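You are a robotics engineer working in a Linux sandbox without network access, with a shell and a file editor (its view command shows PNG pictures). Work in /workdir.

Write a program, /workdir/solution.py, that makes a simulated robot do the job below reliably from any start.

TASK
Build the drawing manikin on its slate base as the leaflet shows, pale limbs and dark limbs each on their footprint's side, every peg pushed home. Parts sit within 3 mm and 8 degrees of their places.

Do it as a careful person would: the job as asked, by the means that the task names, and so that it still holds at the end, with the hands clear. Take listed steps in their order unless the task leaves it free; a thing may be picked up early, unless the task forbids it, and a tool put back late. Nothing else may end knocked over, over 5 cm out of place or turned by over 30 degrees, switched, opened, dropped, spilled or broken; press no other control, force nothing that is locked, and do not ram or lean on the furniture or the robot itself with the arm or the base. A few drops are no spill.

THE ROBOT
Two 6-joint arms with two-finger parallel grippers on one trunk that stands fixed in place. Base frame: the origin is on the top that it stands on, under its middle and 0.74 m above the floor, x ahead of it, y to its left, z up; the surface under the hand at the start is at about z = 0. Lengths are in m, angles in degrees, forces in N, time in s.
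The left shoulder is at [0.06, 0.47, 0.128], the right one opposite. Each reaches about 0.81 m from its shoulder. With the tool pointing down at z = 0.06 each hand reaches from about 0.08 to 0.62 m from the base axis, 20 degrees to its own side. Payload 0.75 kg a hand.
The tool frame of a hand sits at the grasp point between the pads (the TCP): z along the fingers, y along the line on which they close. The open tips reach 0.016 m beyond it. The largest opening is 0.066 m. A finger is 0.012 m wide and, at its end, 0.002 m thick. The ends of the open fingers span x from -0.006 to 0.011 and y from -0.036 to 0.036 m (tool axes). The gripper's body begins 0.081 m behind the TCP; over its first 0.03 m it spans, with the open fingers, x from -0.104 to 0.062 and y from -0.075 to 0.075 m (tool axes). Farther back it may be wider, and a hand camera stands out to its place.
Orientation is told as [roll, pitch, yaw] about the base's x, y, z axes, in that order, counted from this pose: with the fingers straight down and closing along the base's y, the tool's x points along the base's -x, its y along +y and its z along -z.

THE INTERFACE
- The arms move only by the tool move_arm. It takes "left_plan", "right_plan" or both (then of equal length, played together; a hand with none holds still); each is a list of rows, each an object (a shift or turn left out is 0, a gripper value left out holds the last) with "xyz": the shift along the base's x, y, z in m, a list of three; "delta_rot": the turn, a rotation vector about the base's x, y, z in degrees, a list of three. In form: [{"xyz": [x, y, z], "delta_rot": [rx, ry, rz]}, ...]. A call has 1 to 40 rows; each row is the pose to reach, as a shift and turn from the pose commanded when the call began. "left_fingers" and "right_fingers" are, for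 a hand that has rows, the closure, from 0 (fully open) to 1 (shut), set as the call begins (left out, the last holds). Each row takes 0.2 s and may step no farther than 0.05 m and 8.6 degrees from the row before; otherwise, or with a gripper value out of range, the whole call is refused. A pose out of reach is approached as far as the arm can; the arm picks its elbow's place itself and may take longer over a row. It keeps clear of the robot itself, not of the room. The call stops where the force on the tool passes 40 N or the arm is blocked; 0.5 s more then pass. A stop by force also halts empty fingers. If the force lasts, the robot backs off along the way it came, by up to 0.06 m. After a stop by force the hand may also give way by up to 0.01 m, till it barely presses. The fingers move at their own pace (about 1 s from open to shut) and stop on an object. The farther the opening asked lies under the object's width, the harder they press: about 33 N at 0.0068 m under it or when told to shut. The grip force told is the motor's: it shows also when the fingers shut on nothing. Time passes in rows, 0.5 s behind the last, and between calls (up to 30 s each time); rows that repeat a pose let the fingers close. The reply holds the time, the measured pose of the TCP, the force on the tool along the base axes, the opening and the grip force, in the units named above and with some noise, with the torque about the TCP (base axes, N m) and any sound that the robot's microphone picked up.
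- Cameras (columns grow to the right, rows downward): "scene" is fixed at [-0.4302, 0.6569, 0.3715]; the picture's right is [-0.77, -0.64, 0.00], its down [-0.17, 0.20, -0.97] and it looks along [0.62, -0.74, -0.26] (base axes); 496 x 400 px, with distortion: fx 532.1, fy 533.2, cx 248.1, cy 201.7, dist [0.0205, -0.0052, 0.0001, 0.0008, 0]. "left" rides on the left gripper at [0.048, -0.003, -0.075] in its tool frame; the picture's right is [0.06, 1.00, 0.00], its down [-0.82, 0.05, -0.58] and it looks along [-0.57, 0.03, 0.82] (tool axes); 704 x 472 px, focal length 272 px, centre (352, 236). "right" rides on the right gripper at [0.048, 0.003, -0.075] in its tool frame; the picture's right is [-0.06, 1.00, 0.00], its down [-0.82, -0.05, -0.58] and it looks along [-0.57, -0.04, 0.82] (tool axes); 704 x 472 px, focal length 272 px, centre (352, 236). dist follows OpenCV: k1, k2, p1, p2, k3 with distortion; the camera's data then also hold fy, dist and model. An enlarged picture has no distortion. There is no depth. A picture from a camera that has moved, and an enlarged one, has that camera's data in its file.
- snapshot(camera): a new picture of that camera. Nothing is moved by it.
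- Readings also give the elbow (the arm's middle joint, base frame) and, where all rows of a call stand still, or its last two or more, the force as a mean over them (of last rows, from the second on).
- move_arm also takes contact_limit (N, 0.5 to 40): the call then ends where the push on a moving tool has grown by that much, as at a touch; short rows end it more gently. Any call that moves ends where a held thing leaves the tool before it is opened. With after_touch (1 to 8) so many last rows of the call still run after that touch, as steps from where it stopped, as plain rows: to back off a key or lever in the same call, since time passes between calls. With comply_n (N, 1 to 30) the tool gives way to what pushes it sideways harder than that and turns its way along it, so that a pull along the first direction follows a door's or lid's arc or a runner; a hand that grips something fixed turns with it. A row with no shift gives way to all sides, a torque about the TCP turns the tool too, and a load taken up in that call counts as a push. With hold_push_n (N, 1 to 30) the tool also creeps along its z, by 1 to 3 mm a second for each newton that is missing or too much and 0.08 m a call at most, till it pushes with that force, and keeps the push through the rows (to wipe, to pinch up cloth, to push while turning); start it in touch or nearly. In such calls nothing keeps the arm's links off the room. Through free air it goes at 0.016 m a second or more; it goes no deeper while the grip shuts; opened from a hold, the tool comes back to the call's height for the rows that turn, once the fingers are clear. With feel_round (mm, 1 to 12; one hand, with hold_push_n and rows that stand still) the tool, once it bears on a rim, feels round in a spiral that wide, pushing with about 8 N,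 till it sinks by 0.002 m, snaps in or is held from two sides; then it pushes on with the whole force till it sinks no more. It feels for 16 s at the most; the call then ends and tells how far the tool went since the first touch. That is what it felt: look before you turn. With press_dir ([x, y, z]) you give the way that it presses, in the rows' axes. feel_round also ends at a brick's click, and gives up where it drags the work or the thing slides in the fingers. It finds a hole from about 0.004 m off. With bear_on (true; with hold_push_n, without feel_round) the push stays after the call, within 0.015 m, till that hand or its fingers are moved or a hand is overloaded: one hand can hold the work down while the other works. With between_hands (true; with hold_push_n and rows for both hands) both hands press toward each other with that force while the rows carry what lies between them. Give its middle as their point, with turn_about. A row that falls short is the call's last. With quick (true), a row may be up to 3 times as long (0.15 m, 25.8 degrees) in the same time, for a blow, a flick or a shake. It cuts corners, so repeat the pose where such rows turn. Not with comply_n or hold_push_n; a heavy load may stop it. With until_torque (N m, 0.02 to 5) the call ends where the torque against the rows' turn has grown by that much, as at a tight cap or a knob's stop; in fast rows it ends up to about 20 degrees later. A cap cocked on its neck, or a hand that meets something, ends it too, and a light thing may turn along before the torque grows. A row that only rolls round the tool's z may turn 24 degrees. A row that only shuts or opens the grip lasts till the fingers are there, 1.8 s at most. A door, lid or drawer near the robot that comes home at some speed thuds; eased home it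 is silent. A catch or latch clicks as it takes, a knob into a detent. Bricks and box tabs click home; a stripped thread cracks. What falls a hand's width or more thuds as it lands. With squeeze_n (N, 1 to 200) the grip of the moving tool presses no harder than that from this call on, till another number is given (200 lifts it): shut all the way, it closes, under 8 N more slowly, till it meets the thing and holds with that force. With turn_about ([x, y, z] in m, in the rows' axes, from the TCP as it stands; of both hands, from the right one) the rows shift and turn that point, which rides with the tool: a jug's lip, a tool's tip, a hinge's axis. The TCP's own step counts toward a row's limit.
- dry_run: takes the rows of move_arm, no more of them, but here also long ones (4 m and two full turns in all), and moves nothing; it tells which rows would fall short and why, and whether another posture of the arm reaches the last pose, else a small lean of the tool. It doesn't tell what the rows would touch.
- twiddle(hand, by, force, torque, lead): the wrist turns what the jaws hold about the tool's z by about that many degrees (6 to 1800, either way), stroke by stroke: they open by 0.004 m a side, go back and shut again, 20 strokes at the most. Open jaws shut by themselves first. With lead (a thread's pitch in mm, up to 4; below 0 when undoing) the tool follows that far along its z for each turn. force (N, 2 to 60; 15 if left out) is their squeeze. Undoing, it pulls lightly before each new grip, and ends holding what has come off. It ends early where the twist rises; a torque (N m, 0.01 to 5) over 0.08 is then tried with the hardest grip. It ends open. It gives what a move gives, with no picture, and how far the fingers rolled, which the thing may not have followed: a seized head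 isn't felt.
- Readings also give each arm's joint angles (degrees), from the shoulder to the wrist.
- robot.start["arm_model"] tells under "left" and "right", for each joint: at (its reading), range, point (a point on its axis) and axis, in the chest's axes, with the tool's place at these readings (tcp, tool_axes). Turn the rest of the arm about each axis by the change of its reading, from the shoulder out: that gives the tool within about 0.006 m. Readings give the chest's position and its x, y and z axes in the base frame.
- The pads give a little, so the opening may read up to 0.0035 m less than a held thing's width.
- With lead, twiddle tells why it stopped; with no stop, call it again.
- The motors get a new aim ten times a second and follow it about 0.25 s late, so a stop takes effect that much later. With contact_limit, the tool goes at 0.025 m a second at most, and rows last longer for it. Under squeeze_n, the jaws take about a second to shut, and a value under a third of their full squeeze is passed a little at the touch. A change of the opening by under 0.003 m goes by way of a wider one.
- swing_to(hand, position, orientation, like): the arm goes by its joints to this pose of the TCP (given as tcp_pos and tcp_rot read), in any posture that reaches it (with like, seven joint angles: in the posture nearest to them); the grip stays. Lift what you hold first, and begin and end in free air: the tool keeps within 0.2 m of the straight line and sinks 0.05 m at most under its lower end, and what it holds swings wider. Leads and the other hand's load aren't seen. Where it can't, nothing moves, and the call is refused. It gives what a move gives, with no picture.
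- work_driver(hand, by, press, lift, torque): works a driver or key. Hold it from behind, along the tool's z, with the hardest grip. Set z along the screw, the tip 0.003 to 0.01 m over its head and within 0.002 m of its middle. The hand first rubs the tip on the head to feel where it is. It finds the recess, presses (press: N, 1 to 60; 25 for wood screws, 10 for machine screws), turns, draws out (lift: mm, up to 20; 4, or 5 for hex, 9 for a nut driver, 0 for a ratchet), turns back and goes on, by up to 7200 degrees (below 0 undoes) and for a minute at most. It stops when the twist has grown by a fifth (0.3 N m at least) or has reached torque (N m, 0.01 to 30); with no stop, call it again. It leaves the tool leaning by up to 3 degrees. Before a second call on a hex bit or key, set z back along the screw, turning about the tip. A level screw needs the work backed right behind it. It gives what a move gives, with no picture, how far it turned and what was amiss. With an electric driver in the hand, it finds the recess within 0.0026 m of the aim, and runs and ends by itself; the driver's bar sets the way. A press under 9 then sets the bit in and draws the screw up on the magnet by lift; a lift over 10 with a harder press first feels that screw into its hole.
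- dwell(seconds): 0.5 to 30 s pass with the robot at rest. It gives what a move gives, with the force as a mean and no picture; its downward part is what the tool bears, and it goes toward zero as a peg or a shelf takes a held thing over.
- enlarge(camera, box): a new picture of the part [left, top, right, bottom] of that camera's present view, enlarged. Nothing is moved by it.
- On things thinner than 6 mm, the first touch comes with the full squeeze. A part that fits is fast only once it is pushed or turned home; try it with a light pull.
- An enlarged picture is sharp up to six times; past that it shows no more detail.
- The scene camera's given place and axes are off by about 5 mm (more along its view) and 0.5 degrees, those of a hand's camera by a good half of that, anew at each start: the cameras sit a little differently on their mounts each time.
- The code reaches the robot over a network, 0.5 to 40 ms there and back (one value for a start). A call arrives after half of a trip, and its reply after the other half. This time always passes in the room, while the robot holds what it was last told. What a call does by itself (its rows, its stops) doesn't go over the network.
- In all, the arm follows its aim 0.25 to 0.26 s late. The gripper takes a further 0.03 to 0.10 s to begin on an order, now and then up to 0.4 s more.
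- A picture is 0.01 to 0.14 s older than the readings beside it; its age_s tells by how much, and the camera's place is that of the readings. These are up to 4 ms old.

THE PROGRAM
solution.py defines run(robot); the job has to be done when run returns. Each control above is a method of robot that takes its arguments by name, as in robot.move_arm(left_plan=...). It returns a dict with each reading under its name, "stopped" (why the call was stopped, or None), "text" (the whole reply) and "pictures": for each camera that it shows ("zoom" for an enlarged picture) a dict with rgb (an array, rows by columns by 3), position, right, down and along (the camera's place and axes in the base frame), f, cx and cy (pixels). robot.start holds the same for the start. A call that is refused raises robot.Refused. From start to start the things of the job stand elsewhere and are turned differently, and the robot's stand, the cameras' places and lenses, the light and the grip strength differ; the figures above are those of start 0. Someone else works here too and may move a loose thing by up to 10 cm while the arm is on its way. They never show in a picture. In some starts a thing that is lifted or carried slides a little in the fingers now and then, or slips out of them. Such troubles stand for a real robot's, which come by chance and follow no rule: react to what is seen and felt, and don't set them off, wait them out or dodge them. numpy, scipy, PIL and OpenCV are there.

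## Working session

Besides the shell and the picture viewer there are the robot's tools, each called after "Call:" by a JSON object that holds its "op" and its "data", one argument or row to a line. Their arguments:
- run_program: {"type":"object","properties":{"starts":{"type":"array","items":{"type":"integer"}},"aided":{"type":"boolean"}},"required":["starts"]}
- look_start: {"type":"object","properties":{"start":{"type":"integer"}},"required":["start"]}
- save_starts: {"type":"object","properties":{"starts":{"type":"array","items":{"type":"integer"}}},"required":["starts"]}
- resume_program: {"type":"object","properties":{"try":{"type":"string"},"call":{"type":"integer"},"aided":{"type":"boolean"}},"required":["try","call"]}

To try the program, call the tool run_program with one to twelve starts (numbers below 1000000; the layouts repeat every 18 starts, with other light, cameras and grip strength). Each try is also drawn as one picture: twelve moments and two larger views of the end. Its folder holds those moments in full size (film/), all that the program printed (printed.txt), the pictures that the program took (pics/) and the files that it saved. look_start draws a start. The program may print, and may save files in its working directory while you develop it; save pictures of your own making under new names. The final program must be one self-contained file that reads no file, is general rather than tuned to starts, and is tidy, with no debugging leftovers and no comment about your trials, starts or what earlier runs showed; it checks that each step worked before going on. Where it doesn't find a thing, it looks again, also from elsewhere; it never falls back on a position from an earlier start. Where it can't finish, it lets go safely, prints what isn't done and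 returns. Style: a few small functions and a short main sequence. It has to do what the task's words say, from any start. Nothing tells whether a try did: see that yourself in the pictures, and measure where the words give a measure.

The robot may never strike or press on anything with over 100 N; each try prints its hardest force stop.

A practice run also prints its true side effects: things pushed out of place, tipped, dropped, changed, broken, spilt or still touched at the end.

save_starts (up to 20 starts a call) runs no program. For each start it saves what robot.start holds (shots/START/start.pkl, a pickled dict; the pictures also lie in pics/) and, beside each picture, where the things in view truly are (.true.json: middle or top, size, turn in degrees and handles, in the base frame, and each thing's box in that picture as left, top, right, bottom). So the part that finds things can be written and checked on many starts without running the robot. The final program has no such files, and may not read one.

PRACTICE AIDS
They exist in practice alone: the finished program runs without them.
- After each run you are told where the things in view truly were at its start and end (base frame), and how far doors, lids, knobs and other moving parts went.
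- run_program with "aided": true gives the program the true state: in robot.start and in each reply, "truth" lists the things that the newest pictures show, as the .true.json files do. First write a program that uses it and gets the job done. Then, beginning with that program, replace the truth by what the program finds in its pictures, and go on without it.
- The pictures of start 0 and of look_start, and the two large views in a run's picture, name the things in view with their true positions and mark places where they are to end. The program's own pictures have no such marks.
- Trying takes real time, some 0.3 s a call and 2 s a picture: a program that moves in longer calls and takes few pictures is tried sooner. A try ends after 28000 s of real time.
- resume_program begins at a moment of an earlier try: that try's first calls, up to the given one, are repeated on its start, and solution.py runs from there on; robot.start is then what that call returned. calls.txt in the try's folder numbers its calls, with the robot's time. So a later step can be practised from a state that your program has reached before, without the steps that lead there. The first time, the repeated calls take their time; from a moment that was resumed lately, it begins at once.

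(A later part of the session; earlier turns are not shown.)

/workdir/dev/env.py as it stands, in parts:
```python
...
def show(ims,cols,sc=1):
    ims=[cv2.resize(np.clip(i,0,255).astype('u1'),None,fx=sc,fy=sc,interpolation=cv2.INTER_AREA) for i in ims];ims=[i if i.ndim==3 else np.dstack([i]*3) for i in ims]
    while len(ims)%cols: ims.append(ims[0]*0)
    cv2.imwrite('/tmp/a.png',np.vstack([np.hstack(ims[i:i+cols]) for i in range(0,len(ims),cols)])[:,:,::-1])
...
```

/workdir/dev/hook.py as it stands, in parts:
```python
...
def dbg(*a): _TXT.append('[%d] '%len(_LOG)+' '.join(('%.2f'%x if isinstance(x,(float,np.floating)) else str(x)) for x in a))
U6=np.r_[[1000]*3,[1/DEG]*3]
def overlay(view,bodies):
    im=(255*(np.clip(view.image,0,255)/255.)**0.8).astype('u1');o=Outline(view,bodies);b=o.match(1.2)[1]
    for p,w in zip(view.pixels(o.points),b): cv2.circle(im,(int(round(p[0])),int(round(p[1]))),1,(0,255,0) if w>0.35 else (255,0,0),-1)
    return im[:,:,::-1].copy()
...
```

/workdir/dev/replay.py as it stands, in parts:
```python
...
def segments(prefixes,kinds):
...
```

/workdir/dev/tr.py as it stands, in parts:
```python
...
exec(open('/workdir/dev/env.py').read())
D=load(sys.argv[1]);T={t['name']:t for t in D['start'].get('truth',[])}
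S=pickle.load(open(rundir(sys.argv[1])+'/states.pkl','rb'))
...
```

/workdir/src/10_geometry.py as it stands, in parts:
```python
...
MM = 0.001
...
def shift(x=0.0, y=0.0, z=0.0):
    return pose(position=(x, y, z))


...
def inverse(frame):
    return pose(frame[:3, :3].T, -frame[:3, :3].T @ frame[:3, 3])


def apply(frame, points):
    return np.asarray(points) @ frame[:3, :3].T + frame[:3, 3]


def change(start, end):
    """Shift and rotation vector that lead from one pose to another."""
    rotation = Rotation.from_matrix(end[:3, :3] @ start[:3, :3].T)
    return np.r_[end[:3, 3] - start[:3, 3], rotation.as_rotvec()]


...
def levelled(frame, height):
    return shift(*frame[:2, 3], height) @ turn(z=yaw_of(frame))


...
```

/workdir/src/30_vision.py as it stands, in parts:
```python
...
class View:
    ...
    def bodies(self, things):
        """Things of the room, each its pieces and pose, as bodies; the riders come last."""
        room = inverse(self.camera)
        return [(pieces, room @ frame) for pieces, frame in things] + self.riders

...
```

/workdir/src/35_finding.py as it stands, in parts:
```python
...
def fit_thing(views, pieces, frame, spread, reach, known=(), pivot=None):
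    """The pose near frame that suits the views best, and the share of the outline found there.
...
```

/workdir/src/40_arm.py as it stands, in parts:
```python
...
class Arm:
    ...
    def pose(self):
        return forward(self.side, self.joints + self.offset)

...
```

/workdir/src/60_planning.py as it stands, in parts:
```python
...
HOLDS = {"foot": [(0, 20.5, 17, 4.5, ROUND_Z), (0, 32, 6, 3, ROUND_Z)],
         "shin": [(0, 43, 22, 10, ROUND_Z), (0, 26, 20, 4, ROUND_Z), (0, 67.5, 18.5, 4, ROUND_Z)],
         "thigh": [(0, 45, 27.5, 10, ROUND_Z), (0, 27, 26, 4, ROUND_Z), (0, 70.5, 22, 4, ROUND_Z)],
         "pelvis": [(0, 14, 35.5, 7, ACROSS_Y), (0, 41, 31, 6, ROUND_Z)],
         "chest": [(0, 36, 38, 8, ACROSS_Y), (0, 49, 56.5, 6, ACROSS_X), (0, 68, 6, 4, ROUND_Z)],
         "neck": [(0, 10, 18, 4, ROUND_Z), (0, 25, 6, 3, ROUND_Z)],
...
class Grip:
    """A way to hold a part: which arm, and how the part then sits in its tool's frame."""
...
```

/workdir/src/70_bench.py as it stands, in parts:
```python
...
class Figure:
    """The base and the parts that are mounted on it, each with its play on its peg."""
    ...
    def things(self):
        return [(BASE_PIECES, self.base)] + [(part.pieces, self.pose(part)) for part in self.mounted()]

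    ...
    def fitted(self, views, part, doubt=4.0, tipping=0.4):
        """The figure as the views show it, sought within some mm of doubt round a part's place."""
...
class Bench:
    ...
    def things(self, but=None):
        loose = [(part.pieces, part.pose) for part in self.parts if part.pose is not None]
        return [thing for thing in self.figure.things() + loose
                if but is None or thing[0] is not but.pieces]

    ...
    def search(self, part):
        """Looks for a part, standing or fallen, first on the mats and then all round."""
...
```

View /tmp/a.png

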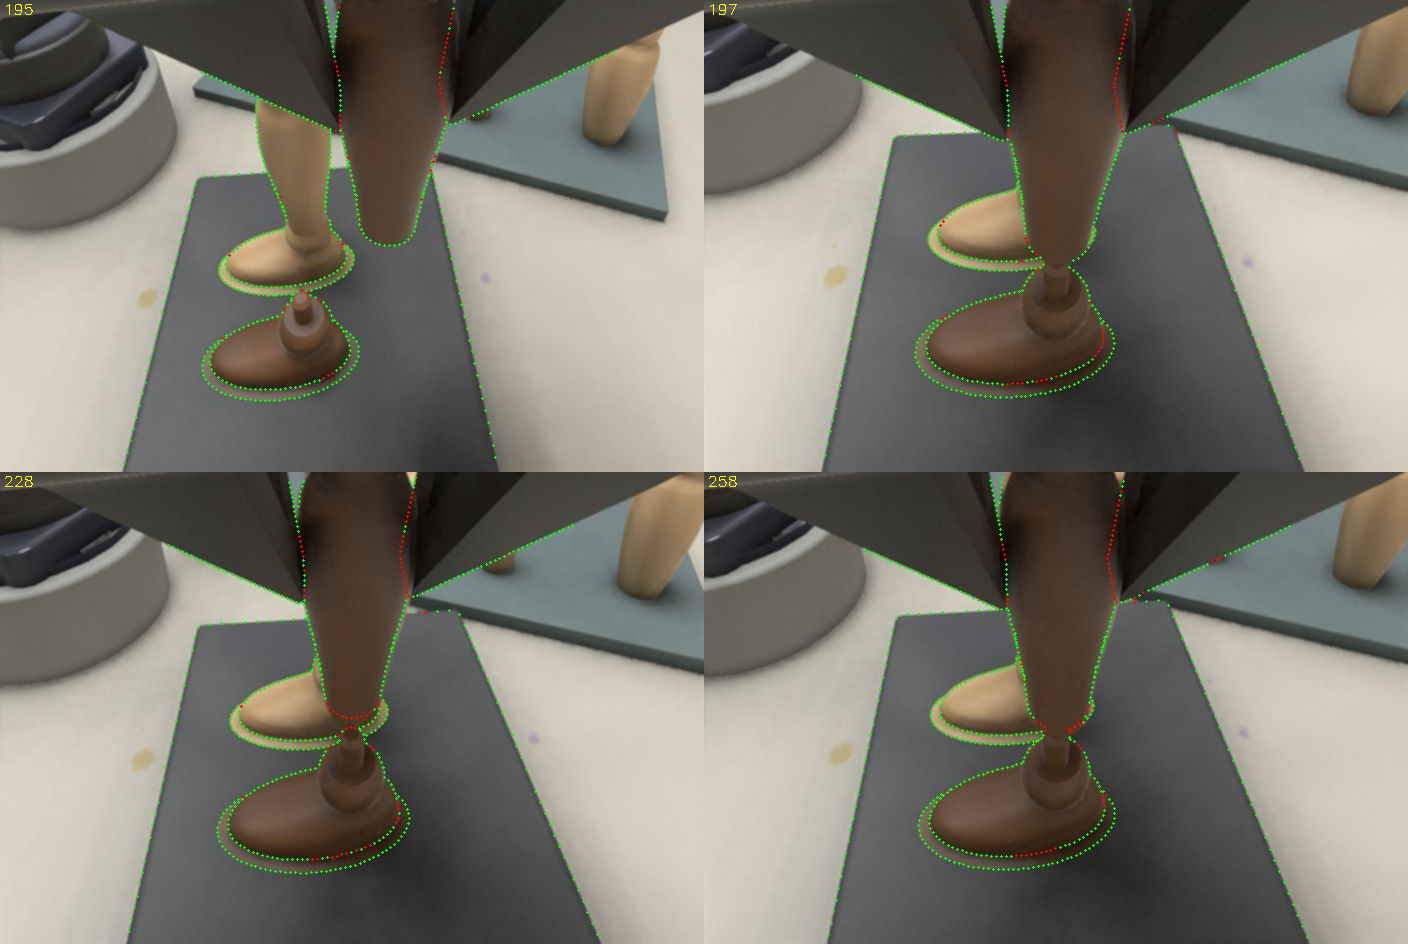

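```bash
cd /workdir && cat src/60_planning.py
```

```text
# ---------------------------------------------------------------- keeping clear

def box(x, y, z):
    return MM * np.array([(a, b, c) for a in x for b in y for c in z], float)


def post(x, y, radius, height, lean=0.0):
    levels = np.arange(0, height + 1, 20)
    return loft(levels, radius, x=x + lean * levels, y=y, section=ROUND[::2])


GRIPPER_BODY = [box((-108, 64), (-76, 76), (-125, -81)), box((28, 70), (-24, 24), (-95, -64)),
                box((-45, 45), (-45, 45), (-240, -125))]
# The robot's own pole and shoulders, and the slope beyond which the leaflet may stand.
FIXTURES = np.vstack([post(0, 0, 52, 80), post(0, 0, 28, 500, -0.2),
                      post(60, 470, 98, 40), post(60, 470, 65, 160),
                      post(60, -470, 98, 40), post(60, -470, 65, 160),
                      [(0.325 + 0.55 * z, y, z) for z in np.arange(0, 0.25, 0.03)
                       for y in np.arange(-0.33, 0.3, 0.03)]])
BASE_RIM = np.vstack([box(range(-65, 66, 5), (-55, 55), (22,)),
                      box((-65, 65), range(-50, 51, 5), (22,))])
OVER_PARTS = 0.118  # things are carried above this height


def scatter(pieces):
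    """Points on and in the pieces of a shape, to stand for it as an obstacle."""
    random, points = np.random.default_rng(0), []
    for cloud, _ in pieces:
        count = int(np.ptp(cloud, axis=0).sum() / (2 * MM))
        ends = cloud[random.integers(len(cloud), size=(2, count))]
        points += [ends[0], ends[0] + random.random((count, 1)) * (ends[1] - ends[0])]
    return np.vstack(points)


class Solid:
    """Convex pieces that ride on the tool, each wrapped in a few planes."""

    NORMALS = np.array([n / np.linalg.norm(n) for n in box(*[(-1, 0, 1)] * 3) if n.any()])

    def __init__(self, clouds):
        self.corners = np.vstack(clouds)
        self.pieces = []
        for cloud in clouds:
            normals = self.NORMALS
            if len(cloud) < 8:
                normals = np.vstack([normals, ConvexHull(cloud).equations[:, :3]])
            self.pieces.append((normals.T, (cloud @ normals.T).max(0)))

    def clearance(self, tool, points, far=30 * MM):
        local = apply(inverse(tool), points)
        local = local[((local > self.corners.min(0) - far) & (local < self.corners.max(0) + far)).all(1)]
        return min((local @ normals - bounds).max(1).min(initial=far)
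                   for normals, bounds in self.pieces)

    def lowest(self, tool):
        return (self.corners @ tool[2, :3]).min() + tool[2, 3]


def hand_solid(opening, load=()):
    return Solid(GRIPPER_BODY + [cloud for cloud, _ in finger_pieces(opening)] + list(load))


def strain(q):
    """How awkward a posture is; infinite if it is beyond the arm."""
    room = np.minimum(q - JOINT_RANGE[0], JOINT_RANGE[1] - q) / DEG
    if room.min() < 0 or wrist_radius(q) < 0.06:
        return np.inf
    tight = np.append(1 - room / 20, 2 - wrist_radius(q) / 0.06)
    return 3 * (np.maximum(tight, 0) ** 2).sum() + (q[3] / (40 * DEG)) ** 2 + (q[5] / (120 * DEG)) ** 2


def joint_path(side, postures):
    """Poses of the tool, a row apart, as the joints pass evenly through some postures."""
    for a, b in zip(postures, postures[1:]):
        rates = np.array([jacobian(side, q) @ (b - a) for q in (a, (a + b) / 2, b)])
        count = int((np.linalg.norm(rates.reshape(3, 2, 3), axis=2) / (30 * MM, 7 * DEG)).max()) + 1
        yield from (forward(side, q) for q in np.linspace(a, b, count + 1)[1:])


def forearm_clear(side, q, obstacles):
    """Whether the forearm keeps away from what stands taller than the robot's shoulders."""
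    local = apply(inverse(elbow(side, q)), obstacles[obstacles[:, 2] > 0.165])
    local[:, 0] -= np.clip(local[:, 0], 0, FOREARM)
    return np.linalg.norm(local, axis=1).min() > 55 * MM


def route(side, start, goal, solid, obstacles):
    """A path through free air, as direct as can be found."""
    at_ends = min(solid.clearance(end, obstacles) for end in (start, goal)) - 2 * MM
    floor = min(OVER_PARTS, solid.lowest(start), solid.lowest(goal)) - 4 * MM
    a, b = joints_for(side, start), joints_for(side, goal)
    random = np.random.default_rng(0)
    for margin, spread in product((22 * MM, 10 * MM), np.linspace(0, 0.8, 600)):
        vias = np.linspace(a, b, 4)[1:3] + spread * random.normal(size=(2, 6)) * (1, 1, 1, 0, 0.5, 0)
        if all(strain(q) < np.inf for q in vias) and all(
                solid.lowest(tool) > floor and solid.clearance(tool, obstacles) > min(margin, at_ends)
                and forearm_clear(side, joints_for(side, tool), obstacles)
                for tool in joint_path(side, [a, *vias, b])):
            dbg('route',spread,min(margin, at_ends)*1000,floor*1000)
            return list(joint_path(side, [a, *vias, b]))
    raise Trouble(f"the {side} arm finds no free way")


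def pass_cost(side, tools, solid, obstacles, roomy=18 * MM):
    """How awkward and how tight it is to pass through some poses."""
    postures = [joints_for(side, tool) for tool in tools]
    cost = max(strain(q) for q in postures)
    if cost == np.inf or not all(forearm_clear(side, q, obstacles) for q in postures):
        return np.inf
    path = [tools[0]] + [p for a, b in zip(tools, tools[1:]) for p in straight(a, b)]
    clearance = min(solid.clearance(tool, obstacles, roomy) for tool in path)
    return np.inf if clearance < roomy - 15 * MM else cost + 6 * (1 - clearance / roomy) ** 2


def cheapest_first(options):
    """From pairs of a cost and an option, the options that can be had at all."""
    return [option for cost, option in sorted(options, key=lambda pair: pair[0]) if cost < np.inf]


# ---------------------------------------------------------------- choosing a grip

ACROSS_Y = [turn(z=angle) for angle in (0, np.pi)]
ACROSS_X = [turn(z=angle) for angle in (np.pi / 2, -np.pi / 2)]
BY_THE_EDGES = [turn(z=angle * DEG) @ way for angle in range(-8, 9, 4) for way in ACROSS_X]
ROUND_Z = [turn(z=angle * DEG) for angle in range(0, 360, 10)]
ROUND_X = [turn(x=angle * DEG) @ way for angle in range(0, 360, 5) for way in ACROSS_Y]
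# Where each kind can be held: the point (x, z), its width there and how far the finger tips pass
# the point, all in mm, and the ways in which they can close. Parts are fitted by their first hold.
HOLDS = {"foot": [(0, 20.5, 17, 4.5, ROUND_Z), (0, 32, 6, 3, ROUND_Z)],
         "shin": [(0, 43, 22, 10, ROUND_Z), (0, 26, 20, 4, ROUND_Z), (0, 67.5, 18.5, 4, ROUND_Z)],
         "thigh": [(0, 45, 27.5, 10, ROUND_Z), (0, 27, 26, 4, ROUND_Z), (0, 70.5, 22, 4, ROUND_Z)],
         "pelvis": [(0, 14, 35.5, 7, ACROSS_Y), (0, 41, 31, 6, ROUND_Z)],
         "chest": [(0, 36, 38, 8, ACROSS_Y), (0, 49, 56.5, 6, ACROSS_X), (0, 68, 6, 4, ROUND_Z)],
         "neck": [(0, 10, 18, 4, ROUND_Z), (0, 25, 6, 3, ROUND_Z)],
         "head": [(0, 28, 32, 8, ROUND_Z)],
         "upper arm": [(0, 9.5, 24, 4.5, ACROSS_Y), (25, 9, 18, 3, ROUND_X), (54, 23, 6, 3, ACROSS_X)],
         "forearm": [(0, 16, 17.5, 8, ROUND_Z), (0, 30, 15.5, 4, ROUND_Z), (0, 51, 15, 4, ROUND_Z)],
         "hand": [(0, 16, 13, 5, ACROSS_Y), (2.4, 20, 26.5, 3, BY_THE_EDGES)]}
LEAST_BITE = 2.5
FINGER_TIP = MM * np.array([3.5, 0, 16.3])


class Grip:
    """A way to hold a part: which arm, and how the part then sits in its tool's frame."""

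    def __init__(self, arm, part, hold, way, tilt, bite, seating=np.eye(4)):
        x, z, width = MM * np.array(hold[:3])
        self.arm, self.part, self.seating = arm, part, seating
        self.pinch = shift(*FINGER_TIP) @ shift(z=-bite * MM)
        self.held = self.pinch @ inverse(shift(x, 0, z) @ way @ turn(y=np.pi - tilt))
        self.width, self.opening = width, min(OPEN, width + (9 if bite < 4 else 16) * MM)
        # Held by its edges, a flat part twists out of a hard grip.
        self.squeeze = 4 if hold[4] is BY_THE_EDGES else FULL_SQUEEZE

    def load(self):
        return [apply(self.held, cloud) for cloud in self.part.coarse]

    def closed_on(self, frame):
        """Notes how a part that was in this pose sits between the shut fingers."""
        point = apply(inverse(self.held), self.pinch[:3, 3])
        held = inverse(self.arm.pose) @ frame
        self.held = shift(y=-apply(held, point)[1]) @ held

    def height_over(self, seat):
        return change(seat, self.arm.pose @ self.held)[2]

    def taking(self, lies=None):
        """The tool's poses at the loose part, just off its pin, and over all other parts."""
        lies = self.part.pose if lies is None else lies
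        at = lies @ inverse(self.held)
        lean = np.clip(np.pi - lean_of(at) - 15 * DEG, 0, 40 * DEG)
        outward = -at[:2, 2] / max(np.linalg.norm(at[:2, 2]), 1e-6)
        rise = max(OVER_PARTS - 16 * MM - apply(lies, self.part.cloud)[:, 2].min(), 0.02)
        off = shift(z=16 * MM) @ at
        return at, off, shift(*outward * np.tan(lean) * rise, rise) @ off

    def repeats(self, lies):
        """How often the part has been tried already with the hand standing much like this."""
        at = lies @ inverse(self.held)
        return sum((np.abs(change(tried, at)) < 12 * MM_DEG).all() for tried in self.part.taken_at)

    def placing(self, seat):
        """The tool's poses with the part home, just over its peg, and standing off."""
        at = seat @ self.seating @ inverse(self.held)
        over = shift(z=self.part.peg_length + 10 * MM) @ at
        return at, over, shift(z=15 * MM) @ over @ shift(0, 25 * MM * SIDES[self.arm.side], -25 * MM)


def fitting_grips(arm, part, seat, obstacles):
    """For each way and tilt in which a part can be held at its seat: the cost, both, and its turn."""
    hold = HOLDS[part.kind][0]
    beside_seat = obstacles[np.linalg.norm(obstacles - seat[:3, 3], axis=1) > 35 * MM]
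    liked = (10 if part.kind == "foot" else 28) * DEG
    hand = hand_solid(Grip(arm, part, hold, np.eye(4), 0, hold[3]).opening)
    for way, tilt in product(hold[4][:1 if part.round else None], np.arange(0, 75, 5) * DEG):
        grips = [Grip(arm, part, hold, way, tilt, hold[3], twist) for twist in part.alike()]
        costs = [pass_cost(arm.side, grip.placing(seat), hand, beside_seat) for grip in grips]
        if min(costs) < np.inf:
            cost = 2 * min(costs) + ((tilt - liked) / (15 * DEG)) ** 2
            yield cost, way, tilt, grips[np.argmin(costs)].seating


def grips_for(arm, part, lies, seat, obstacles):
    """The grips with which an arm can both take a standing part and fit it, the easiest first."""
    hold, options = HOLDS[part.kind][0], []
    for cost, way, tilt, seating in fitting_grips(arm, part, seat, obstacles):
        for bite in (hold[3], LEAST_BITE):
            grips = [Grip(arm, part, hold, twist @ way, tilt, bite, seating @ twist.T)
                     for twist in part.alike()]
            hand, laden = (hand_solid(grips[0].opening, load) for load in ((), grips[0].load()))
            for grip in grips if hand.lowest(grips[0].taking(lies)[0]) > lies[2, 3] + MM else ():
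                about_face = not part.round and grip.seating[0, 0] < 0
                options.append((cost + pass_cost(arm.side, grip.taking(lies), laden, obstacles)
                                + 5 * about_face + 8 * (bite < hold[3]) + 5 * grip.repeats(lies), grip))
    dbg('costs',np.sort([c for c,g in options])[:4])
    return cheapest_first(options)


def resting(grip, frame):
    """The held part at height zero: as upright as the hand allows, if that is of use, else as it lay."""
    hand, part = hand_solid(grip.opening), grip.part
    upward = Rotation.align_vectors([0, 0, 1], frame[:3, 2])[0].as_rotvec()
    for share in np.linspace(1, 0, 25):
        turned = turn(*share * upward) @ pose(frame[:3, :3])
        sole = apply(turned, part.cloud)[:, 2].min()
        lowest = hand.lowest(turned @ inverse(grip.held)) - MM
        if sole - lowest < 8 * MM * part.steady and (part.stands(turned) or part.kind == "upper arm"):
            break
    return shift(z=-min(sole, lowest)) @ turned


def righting_grips(arm, part, lies, obstacles):
    """The grips for a part that lies any way; those that stand it up best come first."""
    ground, options = apply(lies, part.cloud)[:, 2].min(), []
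    own = apply(lies, np.vstack([part.cloud, scatter(part.pieces)]))
    holds = HOLDS[part.kind][:1 if part.stands(lies) else None]
    for hold, bite in ((hold, bite) for hold in holds for bite in {hold[3], 4, LEAST_BITE}):
        sample = Grip(arm, part, hold, np.eye(4), 0, bite)
        hands = [hand_solid(sample.opening), hand_solid(sample.width + 3 * MM)]
        for way, tilt in product(hold[4], np.arange(-178, 180, 4) * DEG):
            slant = abs((lies @ way)[2, 1])
            if slant > (0.65 if hold[4] is ROUND_X else 0.25):
                continue
            grip = Grip(arm, part, hold, way, tilt, bite)
            at = lies @ inverse(grip.held)
            if hands[0].lowest(at) > ground and all(hand.clearance(at, own) > 0 for hand in hands):
                cost = pass_cost(arm.side, grip.taking(lies), hands[0], obstacles, 16 * MM)
                if cost < np.inf:
                    rest = resting(grip, lies)
                    cost += lean_of(rest) / (2 * DEG) + apply(rest, part.cloud)[:, 2].min() / MM
                    cost += 8 * (rest @ inverse(grip.held))[2, 2] + 10 * slant**2 + 10 / bite + 40 / hold[2]
                    options.append((cost + 5 * grip.repeats(lies), grip))
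    return cheapest_first(options)
```

```bash
cd /workdir && cat dev/hook.py | head -120; cat dev/rep2.py | head -50
```

```text
# ======== dev hook
import pickle as _pk, time as _tm, traceback as _tb
_LOG=[];_TXT=[];_OV=[]
np.set_printoptions(precision=2,suppress=True,linewidth=200)
def dbg(*a): _TXT.append('[%d] '%len(_LOG)+' '.join(('%.2f'%x if isinstance(x,(float,np.floating)) else str(x)) for x in a))
U6=np.r_[[1000]*3,[1/DEG]*3]
def overlay(view,bodies):
    im=(255*(np.clip(view.image,0,255)/255.)**0.8).astype('u1');o=Outline(view,bodies);b=o.match(1.2)[1]
    for p,w in zip(view.pixels(o.points),b): cv2.circle(im,(int(round(p[0])),int(round(p[1]))),1,(0,255,0) if w>0.35 else (255,0,0),-1)
    return im[:,:,::-1].copy()
_fit=fit
def fit(scene,spread,*a,**k):
    x=_fit(scene,spread,*a,**k)
    if _OVER[0]:
        for i,(v,b) in enumerate(scene(x)[-2:]): _OV.append((len(_LOG),cv2.imencode('.jpg',overlay(v,b),[1,80])[1]))
    return x
_OVER=[True]
_TR={}
def _true(name,pieces):
    t=_TR.get(name)
    if t is None: return None
    V=np.vstack([c for c,_ in pieces]);mid=(V.min(0)+V.max(0))/2;T=turn(z=t['yaw']*DEG);T[:3,3]=np.array(t['centre'])-T[:3,:3]@mid;return T,t['tilt']
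def _nm(p): return ('%s manikin %s'%(p.tone,p.kind)) if p.place[0,3] else 'manikin '+p.kind
def chk(arm,p,frame):
    t=_true(_nm(p),p.pieces)
    if t is not None and t[1]>8:
        V=np.vstack([c for c,_ in p.pieces]);return 'vs truth mid %s tilt %s'%(np.round((apply(frame,(V.min(0)+V.max(0))/2)-_TR[_nm(p)]['centre'])*1e3,1),t[1])
    return '' if t is None else 'vs truth %s tilt %s'%(np.round(change(t[0],frame)*U6,1),t[1])
def final(arm,p):
    t=_true(_nm(p),p.pieces);b=_true('manikin base',BASE_PIECES)
    return '' if t is None or b is None else 'TRUE %s tilt %s'%(np.round(change(p.place,inverse(b[0])@t[0])*U6,1)[[0,1,2,5]],t[1])
def plays(f): return ' '.join('%s(%.1f,%.1f,%.1f,%.1f)'%(p.tone[0]+p.kind[0],*(v*U6)[2:]) for p,v in f.play.items())
def trunk():
    t=_TR.get('manikin chest');return 'tilt %d'%t['tilt'] if t and t['centre'][2]>.2 else ''
def ending(robot,bench):
    robot.snapshot(camera='scene');return '; '.join(p.name+' '+final(None,p)[5:] for p in bench.parts[6:])
def _seen(truth):
    for t in truth or []:
        o=_TR.get(t['name'])
        if o and 'centre' in t and t['centre'][2]<.07 and o['centre'][2]<.07 and np.hypot(*np.subtract(t['centre'],o['centre'])[:2])>.004: dbg('MOVED',t['name'],np.round(np.array(o['centre'])*1e3).astype(int),np.round(np.array(t['centre'])*1e3).astype(int),o.get('yaw'),t.get('yaw'),t.get('tilt'))
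        _TR[t['name']]=t
class _Proxy:
    def __init__(s,r): s._r=r;s.start=r.start;s.Refused=r.Refused;_seen(r.start.get('truth'))
    def __getattr__(s,name):
        def call(**kw):
            t=_tm.time()
            try: r=getattr(s._r,name)(**kw)
            except s.Refused as e:
                _LOG.append(dict(name=name,kw=kw,refused=str(e)));dbg('REFUSED',name,e);raise
            d={k:v for k,v in r.items() if k!='pictures'}
            d['pics']={k:{a:b for a,b in v.items() if a!='rgb'} for k,v in r.get('pictures',{}).items()}
            _LOG.append(dict(name=name,kw=kw,reply=d,real=_tm.time()-t))
            _seen(r.get('truth'))
            odd={k:v for k,v in d.items() if v and k not in('text','t','truth','pics','taken') and not k.startswith(('left_','right_','chest','left joints','right joints')) and name not in('enlarge','dry_run')}
            if odd: dbg('NOTE',name,odd)
            return r
        return call
_STATES={}
_FIELDS=('offset','white','command','goal','mount','adrift')
def keep(bench):
    _STATES[len(_LOG)+_BASE[0]]=_pk.dumps(dict(arms=[{k:getattr(a,k) for k in _FIELDS} for a in bench.arms],parts=[{k:getattr(p,k) for k in('pose','home','first_pose','mounted','snapped')} for p in bench.parts],base=bench.figure.base,truth=_TR,
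        start=_START[0]));return len(_LOG)+_BASE[0]
_BASE=[0];_START=[None]
def _slim(s): return dict({k:v for k,v in s.items() if k.startswith(('left_','right_'))},pictures={k:{a:b for a,b in v.items() if a!='rgb'} for k,v in s['pictures'].items()})
def _resume(proxy):
    global calibrate
    import base64
    S=_pk.loads(base64.b64decode(_RESUME[1]));_BASE[0]=_RESUME[0];now=proxy.start;_TR.update(S['truth'])
    proxy.start=S['start']
    for p in proxy.start['pictures'].values(): p['rgb']=np.zeros((472,704,3),'u1')
    init=Bench.__init__
    def restore(self,robot):
        init(self,robot);self.figure=Figure(self.parts,S['base'])
        for a,d in zip(self.arms,S['arms']): vars(a).update(d);a.note(now)
        for p,d in zip(self.parts,S['parts']): vars(p).update(d)
    Bench.__init__=restore
_FIRST=[True]
def resumed():
    r=_FIRST[0] and '_RESUME' in globals();_FIRST[0]=False;return r
_run=run
def run(robot):
    t=_tm.time()
    try:
        proxy=_Proxy(robot)
        if '_RESUME' in globals(): _resume(proxy)
        _START[0]=_slim(proxy.start);_run(proxy)
    except Exception: dbg(_tb.format_exc());print(_tb.format_exc()[-600:])
    finally:
        dbg('real',_tm.time()-t,'cpu',_tm.process_time())
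        _pk.dump(dict(start=robot.start,log=_LOG),open('log.pkl','wb'));_pk.dump(_STATES,open('states.pkl','wb'));_pk.dump(_OV,open('ov.pkl','wb'));open('dbg.txt','w').write('\n'.join(_TXT)+'\n')
exec(open('/workdir/dev/replay.py').read())
def fitted2(self, views, part, doubt=4.0, tipping=0.4, unsure=0.3):
    spreads = {other: np.array(PLAY.get(other.kind, (0.2,) * 6)) for other in self.mounted() if other.kind in PLAY or other is part}
    for other, spread in spreads.items():
        spread[4] = tipping if other.kind == "pelvis" else spread[4]
    spread = np.ravel(np.array([(doubt,) * 3 + (0.3, 0.3, 0.5), *spreads.values(),(unsure,)*3+(.001,)*3]) * MM_DEG)
    def varied(values):
        first, *others, slip = np.pad(values, (0, len(spread) - len(values))).reshape(-1, 6)
        base = self.base @ part.place @ nudge(first) @ inverse(part.place)
        return Figure(self.parts, base, zip(spreads, others)),Figure(self.parts, shift(*slip[:3])@base, zip(spreads, others))
    def scene(values):
        a,b=varied(values);return b.sights(views[:-1])+a.sights(views[-1:])
    rough = fit(scene, spread[:12], reach=60, blurs=(4,))
    x=fit(scene, spread, np.pad(rough, (0, len(spread) - len(rough))))
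    fitted2.slip=x[-6:-3]*1e3
    return varied(x)[0]
R=collections.defaultdict(list)
for g in segments(sys.argv[1],sys.argv[2].split(',')):
    p=g['p'];C=g['C'];n1,n2=C['figure'][:2]
    v1,v2=g['view'](n1),g['view'](n2)
    # the held pose as the run had it: from the first 'down' line is not available, so redo it
    a,b=C['locate'];S=g['S'];fig=Figure(g['parts'],levelled(S['base'],0));others=fig.things()+[(x.pieces,x.pose) for x in g['parts'] if x.pose is not None and x is not p]
    fr=fit_thing([g['view'](a)],p.pieces,p.pose,(5,5,2.5,.2,.2,5),60,others)[0]
    fr=fit_thing([g['view'](a),g['view'](b)],p.pieces,fr,(2,2,2.5,.2,.2,2),20,others)[0]
    class A: pass
    arm=A();arm.side=g['side'];arm.pose=g['tool'](C['width'][0]);arm.mount=g['mount']
    hold=HOLDS[p.kind][0];grip=Grip(arm,p,hold,np.eye(4),0,hold[3]);grip.held=inverse(arm.pose)@fr
    grip.held=shift(y=-apply(grip.held,[hold[0]*MM,0,hold[1]*MM])[1])@grip.held
    try:
        arm.pose=v1.tool;v1.riders.append((p.pieces,inverse(arm.mount)@grip.held));f1=fig.fitted([v1],p);see_held(grip,v1,f1.things())
        arm.pose=v2.tool;v2.riders.append((p.pieces,inverse(arm.mount)@grip.held));f2=f1.fitted([v1,v2],p);see_held(grip,v2,f2.things())
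    except Trouble: continue
    F=dict(one=f1,joint=f2,two=f1.fitted([v2],p),s2=fitted2(f1,[v1,v2],p,unsure=.2),s5=fitted2(f1,[v1,v2],p,unsure=.5))
    E={k:error(g,f.seat(p),grip.held) for k,f in F.items()}
    if np.isnan(list(E.values())).any() or np.abs(E['joint']).max()>9: continue
    print(g['r'][-11:],p.name,*['%s %s'%(k,np.round(e,1)) for k,e in E.items()],np.round(fitted2.slip,1),flush=True)
    for k,e in E.items(): R[p.kind,k].append(e)
for k,v in R.items(): print('SUM',k,len(v),np.mean(v,0),np.std(v,0),'rms',np.sqrt(np.mean(np.square(v),0)))
```

```bash
cd /workdir && cat dev/replay.py; cat dev/sub.py; cat dev/env.py
```

```text
"""offline replay of the estimators on logged pictures"""
exec(open('/workdir/dev/env.py').read())
import collections
def dbg(*a): pass
def nm(p): return ('%s manikin %s'%(p.tone,p.kind)) if p.place[0,3] else 'manikin '+p.kind
def mid(p): V=np.vstack([c for c,_ in p.pieces]);return (V.min(0)+V.max(0))/2
def tp(t,p): T=turn(z=t['yaw']*DEG);T[:3,3]=np.array(t['centre'])-T[:3,:3]@mid(p);return T
def segments(prefixes,kinds):
    for r in sorted(g for a in prefixes.split(',') for g in glob.glob('/workdir/runs/'+a+'*')):
        P,_,D=pictures(r);TT=[];T={t['name']:t for t in D['start']['truth']};ST=state(r);done=set()
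        for l in D['log']: T=dict(T,**{t['name']:t for t in l.get('reply',{}).get('truth',[])});TT.append(T)
        for s in open(r+'/dbg.txt').read().split('=====')[1:]:
            name,k=s.split('\n')[0].strip().rsplit(' ',1);S=ST[int(k)];S.update(S.get('bench',{}));parts=kit();p=[x for x in parts if x.name==name][0]
            if p.kind not in kinds or name in done: continue
            C=collections.defaultdict(list)
            for l in s.split('\n')[1:]:
                if not l.startswith('[') or len(l.split())<2: continue
                C[l.split()[1]].append(int(l[1:l.index(']')]))
                if '] grip' in l: side=l.split()[2]
            if len(C['figure'])<2 or len(C['locate'])!=2 or C['seen']: continue
            done.add(name)
            for x,d in zip(parts,S['parts']): x.pose=d['pose'];x.mounted=parts.index(x)<parts.index(p)
            for x in parts:
                if x.mounted: x.pose=None
            a=S['arms'][list(SIDES).index(side)]
            yield dict(r=r,P=P,S=S,C=C,parts=parts,p=p,side=side,TT=TT,text=s,view=lambda n:cal_view(P[n],S),mount=a['mount'],
                tool=lambda n:forward(side,joints_for(side,read_pose(D['log'][n-1]['reply'],side))+a['offset']))
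def error(g,seat,held):
    p=g['p'];E=[]
    for n in g['C']['down']:
        m=change(seat,g['tool'](n)@held)[:3]*1e3;T=g['TT'][n-1]
        if m[2]-p.peg_length*1e3<1 or nm(p) not in T or nm(p.carrier) not in T: break
        e=change(tp(T[nm(p.carrier)],p.carrier)@inverse(p.carrier.place)@p.place,tp(T[nm(p)],p))[:3]*1e3-m
        E.append(apply(turn(z=-T['manikin base']['yaw']*DEG),e)*[-SIDES[g['side']],1,1])
    return np.mean(E,0) if E else np.full(3,np.nan)
def sub(f,a,b,c=1):
    f='/workdir/'+f;s=open(f).read();assert a in s,(f,a);open(f,'w').write(s.replace(a,b) if c==0 else s.replace(a,b,c))
def between(f,a,b,new):
    f='/workdir/'+f;s=open(f).read();i=s.index(a);j=s.index(b,i) if b else len(s);open(f,'w').write(s[:i]+new+s[j:])
import glob,pickle,sys,os,json
exec(''.join(open(f).read() for f in sorted(glob.glob('/workdir/src/*.py'))))
np.set_printoptions(precision=2,suppress=True,linewidth=200)
U6=np.r_[[1000]*3,[1/DEG]*3]
def rundir(p): return p if os.path.isdir(p) else sorted(glob.glob("/workdir/runs/"+p+"*"))[0]
def load(p): return pickle.load(open(rundir(p)+'/log.pkl','rb'))
def track(p,side):
    """per call: (n, joint rows commanded, joints read, force, entry)"""
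    D=load(p);cmd=read_pose(D['start'],side);out=[]
    for n,l in enumerate(D['log']):
        if 'reply' not in l: continue
        k=l['kw']
        if l['name']=='swing_to' and k['hand']==side: rows=[read_pose({side+'_tcp_pos':k['position'],side+'_tcp_rot':k['orientation']},side)]
        elif l['name']=='move_arm' and side+'_plan' in k: rows=[changed(cmd,np.r_[r['xyz'],np.radians(r['delta_rot'])]) for r in k[side+'_plan']]
        else: continue
        r=l['reply'];out.append((n+1,np.array([joints_for(side,c) for c in [cmd]+rows]),joints_for(side,read_pose(r,side)),np.array(r.get(side+'_mean force',r[side+'_contact_force'])),l));cmd=rows[-1]
    return out
def pictures(p):
    """call number -> picture dict (with rgb, camera, last reading), and the merged truth"""
    run=rundir(p);D=load(p);files=[f for f in sorted(glob.glob(run+'/pics/*.png'),key=lambda f:int(os.path.basename(f).split('_')[0])) if not os.path.basename(f).startswith('000')]
    out={};last=D['start'];truth={t['name']:t for t in last.get('truth',[])};k=0
    for n,l in enumerate(D['log']):
        r=l.get('reply')
        if not r: continue
        if 'left_tcp_pos' in r: last=r
        truth.update({t['name']:t for t in r.get('truth',[])})
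        if r['pics']: out[n+1]=dict(list(r['pics'].values())[0],file=files[k],cam=l['kw'].get('camera'),last=last,truth=dict(truth));k+=1
    return out,truth,D
def view_of(c):
    v=View(dict(c,rgb=cv2.imread(c['file'])[:,:,::-1]))
    if c['cam'] in SIDES: v.joints=joints_for(c['cam'],read_pose(c['last'],c['cam']));v.width=c['last'][c['cam']+'_width']
    return v
def show(ims,cols,sc=1):
    ims=[cv2.resize(np.clip(i,0,255).astype('u1'),None,fx=sc,fy=sc,interpolation=cv2.INTER_AREA) for i in ims];ims=[i if i.ndim==3 else np.dstack([i]*3) for i in ims]
    while len(ims)%cols: ims.append(ims[0]*0)
    cv2.imwrite('/tmp/a.png',np.vstack([np.hstack(ims[i:i+cols]) for i in range(0,len(ims),cols)])[:,:,::-1])
def overlay(view,bodies,r=1):
    im=np.clip(view.image,0,255).astype('u1').copy();o=Outline(view,bodies);b=o.match(1.2)[1]
    for p,w in zip(view.pixels(o.points),b): cv2.circle(im,(int(round(p[0])),int(round(p[1]))),r,(0,255,0) if w>0.35 else (255,0,0),-1)
    return im
def truepose(t,pieces):
    V=np.vstack([c for c,_ in pieces]);mid=(V.min(0)+V.max(0))/2;T=turn(z=t['yaw']*DEG);T[:3,3]=np.array(t['centre'])-T[:3,:3]@mid;T[2,3]=t['foot_top_z'][0];return T
if os.path.exists('/tmp/a.png'): os.remove('/tmp/a.png')
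def state(p):
    S=pickle.load(open(rundir(p)+'/states.pkl','rb'));return {k:pickle.loads(v) for k,v in S.items()}
def cal_view(c,S):
    """calibrated view of a logged picture; .tool = tool pose"""
    side=c['cam'];a=S['arms'][list(SIDES).index(side)];v=view_of(c);st=S['start']
    told=inverse(forward(side,joints_for(side,read_pose(st,side))))@camera_pose(st['pictures'][side])
    v.tool=forward(side,v.joints+a['offset']);v.camera=v.tool@a['mount'];v.white=a['white'];v.riders=[(finger_pieces(v.width),inverse(a['mount']))];return v
PARTS={p.name:p for p in kit()}
```

```bash
cd /workdir; python3 - <<'E'
import glob,re,collections
import numpy as np
for f in sorted(glob.glob('runs/03[4-9]*/dbg.txt')+glob.glob('runs/04*/dbg.txt')):
    for s in open(f).read().split('=====')[1:]:
        L=s.split('\n');H=[];snap=None;last=None
        for i,l in enumerate(L):
            m=re.search(r'\] held \[(.*?)\] (\S+)',l)
            if m: H.append((np.array(m.group(1).split(),float),m.group(2)))
            m=re.search(r'\] down \[(.*?)\]',l)
            if m: last=float(m.group(1).split()[2])
        if any(np.abs(h[:3]).max()>1.3 for h,_ in H):
            print(f[5:18],L[0][:16],'|',*['%s %s'%(np.round(h,1),b) if np.abs(h[:3]).max()>1.3 else b for h,b in H[:6]],'| last',last,'snap' in s,'miss',s.count('MISSED'))
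E
```

```text
037_start12/d  pale upper arm  | 0.88 0.86 0.89 0.88 0.31 [-1.   0.2  1.4 -2.1 20.5 -3. ] 0.29 | last -0.18 False miss 2
037_start2/db  chest 446 | 0.18 [ 4.1 -0.  11.   0.6 -0.3  0.3] 0.87 0.85 | last -1.52 True miss 0
038_start38/d  pelvis 248 | 0.21 [ 2.4  0.1  4.3  1.9 -0.1 -1. ] 0.82 0.82 | last -0.8 False miss 0
038_start42/d  chest 289 | 0.16 [ 4.9 -0.3 10.7 -0.2  5.3  1.6] 0.45 | last 10.84 False miss 0
038_start49/d  dark thigh 210 | 0.46 [-0.1  0.   3.2  1.8  3.6 -1.8] 0.70 0.75 | last 2.32 True miss 0
039_start59/d  pale hand 598 | 0.80 [ 0.7  0.   1.8  1.3  0.1 -0.6] 0.78 | last -1.03 False miss 0
039_start67/d  dark thigh 208 | [-1.4 -0.  -0.5  0.2  1.4 -0.5] 0.78 0.82 | last 1.55 True miss 0
039_start68/d  head 383 | [ 1.   0.2 -1.4 -1.5 -0.5  1.5] 0.82 0.82 | last -1.84 True miss 0
039_start69/d  dark shin 146 | 0.80 [-0.1 -0.3 -2.2 -0.9  0.9  0. ] 0.78 | last 2.51 True miss 0
041_start72/d  pale hand 562 | [ 1.7 -0.1 -3.6 -1.3 -5.5 -5.4] 0.80 0.79 | last 0.18 False miss 0
041_start73/d  dark hand 609 | [ 2.3  0.2 -4.  -1.  -3.6 -5.8] 0.80 0.80 0.81 0.82 | last 0.31 False miss 1
041_start77/d  dark foot 84 | [-0.4  0.1  1.4 -0.3  0.2 -0.1] 0.82 0.78 | last -0.68 True miss 0
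041_start83/d  chest 289 | [ 6.8  0.3 15.2 -2.1 -0.5  0.8] 0.83 0.85 | last 0.73 True miss 0
041_start83/d  pale forearm 48 | [ 0.7 -0.   3.6 -0.3  0.7  0.3] 0.88 0.88 | last 0.04 False miss 0
041_start85/d  dark thigh 238 | [ 1.8  0.1  7.5  3.5  0.4 -0.8] 0.77 0.84 | last 0.49 True miss 0
041_start88/d  head 544 | 0.83 0.85 [ -0.7  -0.1  -1.8   0.3 -46.9  -0.8] 0.80 | last -6.8 False miss 0
041_start89/d  dark foot 87 | [-1.3  0.   1.1 -0.1  0.2  0.6] 0.82 0.82 | last -0.29 True miss 0
042_start102/  head 363 | 0.87 0.87 [-3.6  0.  -7.6 -0.   5.2  0.7] 0.82 | last -0.23 True miss 0
042_start103/  dark thigh 214 | [-0.8  0.1  1.7 -0.7  0.8 -0.4] 0.80 0.80 | last 0.1 True miss 0
042_start105/  dark shin 150 | 0.82 [-0.3 -0.3 -2.6 -0.9  1.2  0.1] 0.78 | last 2.79 True miss 0
042_start105/  dark upper arm  | [ 0.5  0.  -1.4  0.  -0.   0.1] 0.76 0.76 | last -0.53 False miss 0
042_start106/  dark shin 179 | 0.63 [-0.4 -0.4 -4.2 -1.   1.8  0.4] 0.71 0.67 [-1.2 -0.4 -1.9 -1.2  3.2  0.2] 0.63 [ 1.7 -0.   3.7  0.3 -0.8 -0.5] 0.62 0.60 | last 4.59 True miss 4
042_start80/d  head 373 | 0.82 [-0.7  0.1 -2.5 -0.2 -1.8  0.5] 0.81 | last -0.41 True miss 0
042_start82/d  dark hand 609 | [-0.1 -0.1 -2.3 -0.4  1.6 -0.6] 0.77 0.76 | last -0.74 False miss 0
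042_start86/d  dark thigh 222 | [-1.6 -0.1 -0.2  1.2  1.8 -0.6] 0.66 0.72 | last 0.88 True miss 0
042_start86/d  dark upper arm  | [ 0.4  0.1 -1.6 -0.6 -0.1 -1.1] 0.70 0.62 | last -0.45 False miss 0
```

```bash
cd /workdir && export OMP_NUM_THREADS=1 && cat > dev/rep3.py <<'E'
exec(open('/workdir/dev/replay.py').read().replace("D['start']['truth']","D['start'].get('truth',[])"))
def setups(prefixes,kinds):
  for g in segments(prefixes,kinds):
    p=g['p'];C=g['C'];n1,n2=C['figure'][:2]
    a,b=C['locate'];S=g['S'];fig=Figure(g['parts'],levelled(S['base'],0));others=fig.things()+[(x.pieces,x.pose) for x in g['parts'] if x.pose is not None and x is not p]
    yaw=.01 if p.round else 1
    fr=fit_thing([g['view'](a)],p.pieces,p.pose,(5,5,2.5,.2,.2,5*yaw),60,others)[0]
    fr=fit_thing([g['view'](a),g['view'](b)],p.pieces,fr,(2,2,2.5,.2,.2,2*yaw),20,others)[0]
    class A: pass
    arm=A();arm.side=g['side'];arm.pose=g['tool'](C['width'][0]);arm.mount=g['mount']
    hold=HOLDS[p.kind][0];grip=Grip(arm,p,hold,np.eye(4),0,hold[3]);grip.held=inverse(arm.pose)@fr
    grip.held=shift(y=-apply(grip.held,[hold[0]*MM,0,hold[1]*MM])[1])@grip.held
    yield g,fig,grip
E
cat > /tmp/t.py <<'E'
exec(open('/workdir/dev/rep3.py').read())
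ims=[]
for g,fig,grip in setups('039_start69,042_start105,042_start106',['shin']):
    p=g['p'];arm=grip.arm
    if p.tone=='pale': continue
    for n in g['C']['figure'][:2]:
        v=g['view'](n);arm.pose=v.tool;v.riders.append((p.pieces,inverse(arm.mount)@grip.held));fig=fig.fitted([v],p);v.riders.pop()
        frame,pinch=arm.pose@grip.held,arm.pose@grip.pinch
        for reach in (0,24):
            b=fit_thing([v],p.pieces,frame,(0.6,0.4,0.6,1.2,1.5,1.2),reach,fig.things(),pinch)
            print(g['r'][-8:],n,reach,change(np.eye(4),inverse(pinch)@b[0]@inverse(frame)@pinch)*U6,b[1],'socket',(b[0]-frame)[:3,3]*1e3)
        ims.append(overlay(v,v.bodies([(p.pieces,b[0]),*fig.things()])))
        grip.held=inverse(arm.pose)@b[0]
show(ims,2)
E
python3 /tmp/t.py
```

```text
_start69 160 0 [-0.11 -0.13  0.02 -0.12  0.32  0.06] 0.7908881905862978 socket [ 0.1  -0.08  0.02]
_start69 160 24 [-0.11 -0.13  0.02 -0.12  0.31  0.06] 0.7912046622473052 socket [ 0.09 -0.07  0.02]
_start69 162 0 [-0.27 -0.17 -0.63 -0.62  0.52 -0.02] 0.7210965636201075 socket [ 0.01 -0.43  0.68]
_start69 162 24 [-0.27 -0.17 -0.63 -0.62  0.52 -0.02] 0.7184950553506648 socket [ 0.01 -0.43  0.69]
start105 165 0 [ 0.06 -0.07  0.09 -0.26 -0.02  0.03] 0.8189456197732743 socket [-0.09 -0.08 -0.11]
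start105 165 24 [ 0.06 -0.07  0.09 -0.26 -0.02  0.03] 0.81892499471679 socket [-0.09 -0.08 -0.11]
start105 167 0 [-0.23 -0.12 -0.19 -0.38  0.35  0.09] 0.7241145725349538 socket [-0.07 -0.19  0.26]
start105 167 24 [-0.21 -0.12 -0.23 -0.4   0.3   0.09] 0.7244095966343008 socket [-0.08 -0.19  0.28]
start106 195 0 [-0.18 -0.03  0.31 -1.17 -0.16  0.53] 0.6479693022509883 socket [-1.01 -0.05 -0.22]
start106 195 24 [-0.25 -0.01  0.37 -1.15 -0.05  0.47] 0.6460116748759922 socket [-1.01 -0.04 -0.26]
start106 197 0 [ 0.32 -0.06 -0.25 -0.25 -0.66  0.12] 0.6338245093759768 socket [-0.18  0.04  0.13]
start106 197 24 [ 0.37 -0.05 -0.19 -0.24 -0.74  0.15] 0.6384127585451363 socket [-0.21  0.07  0.06]
```

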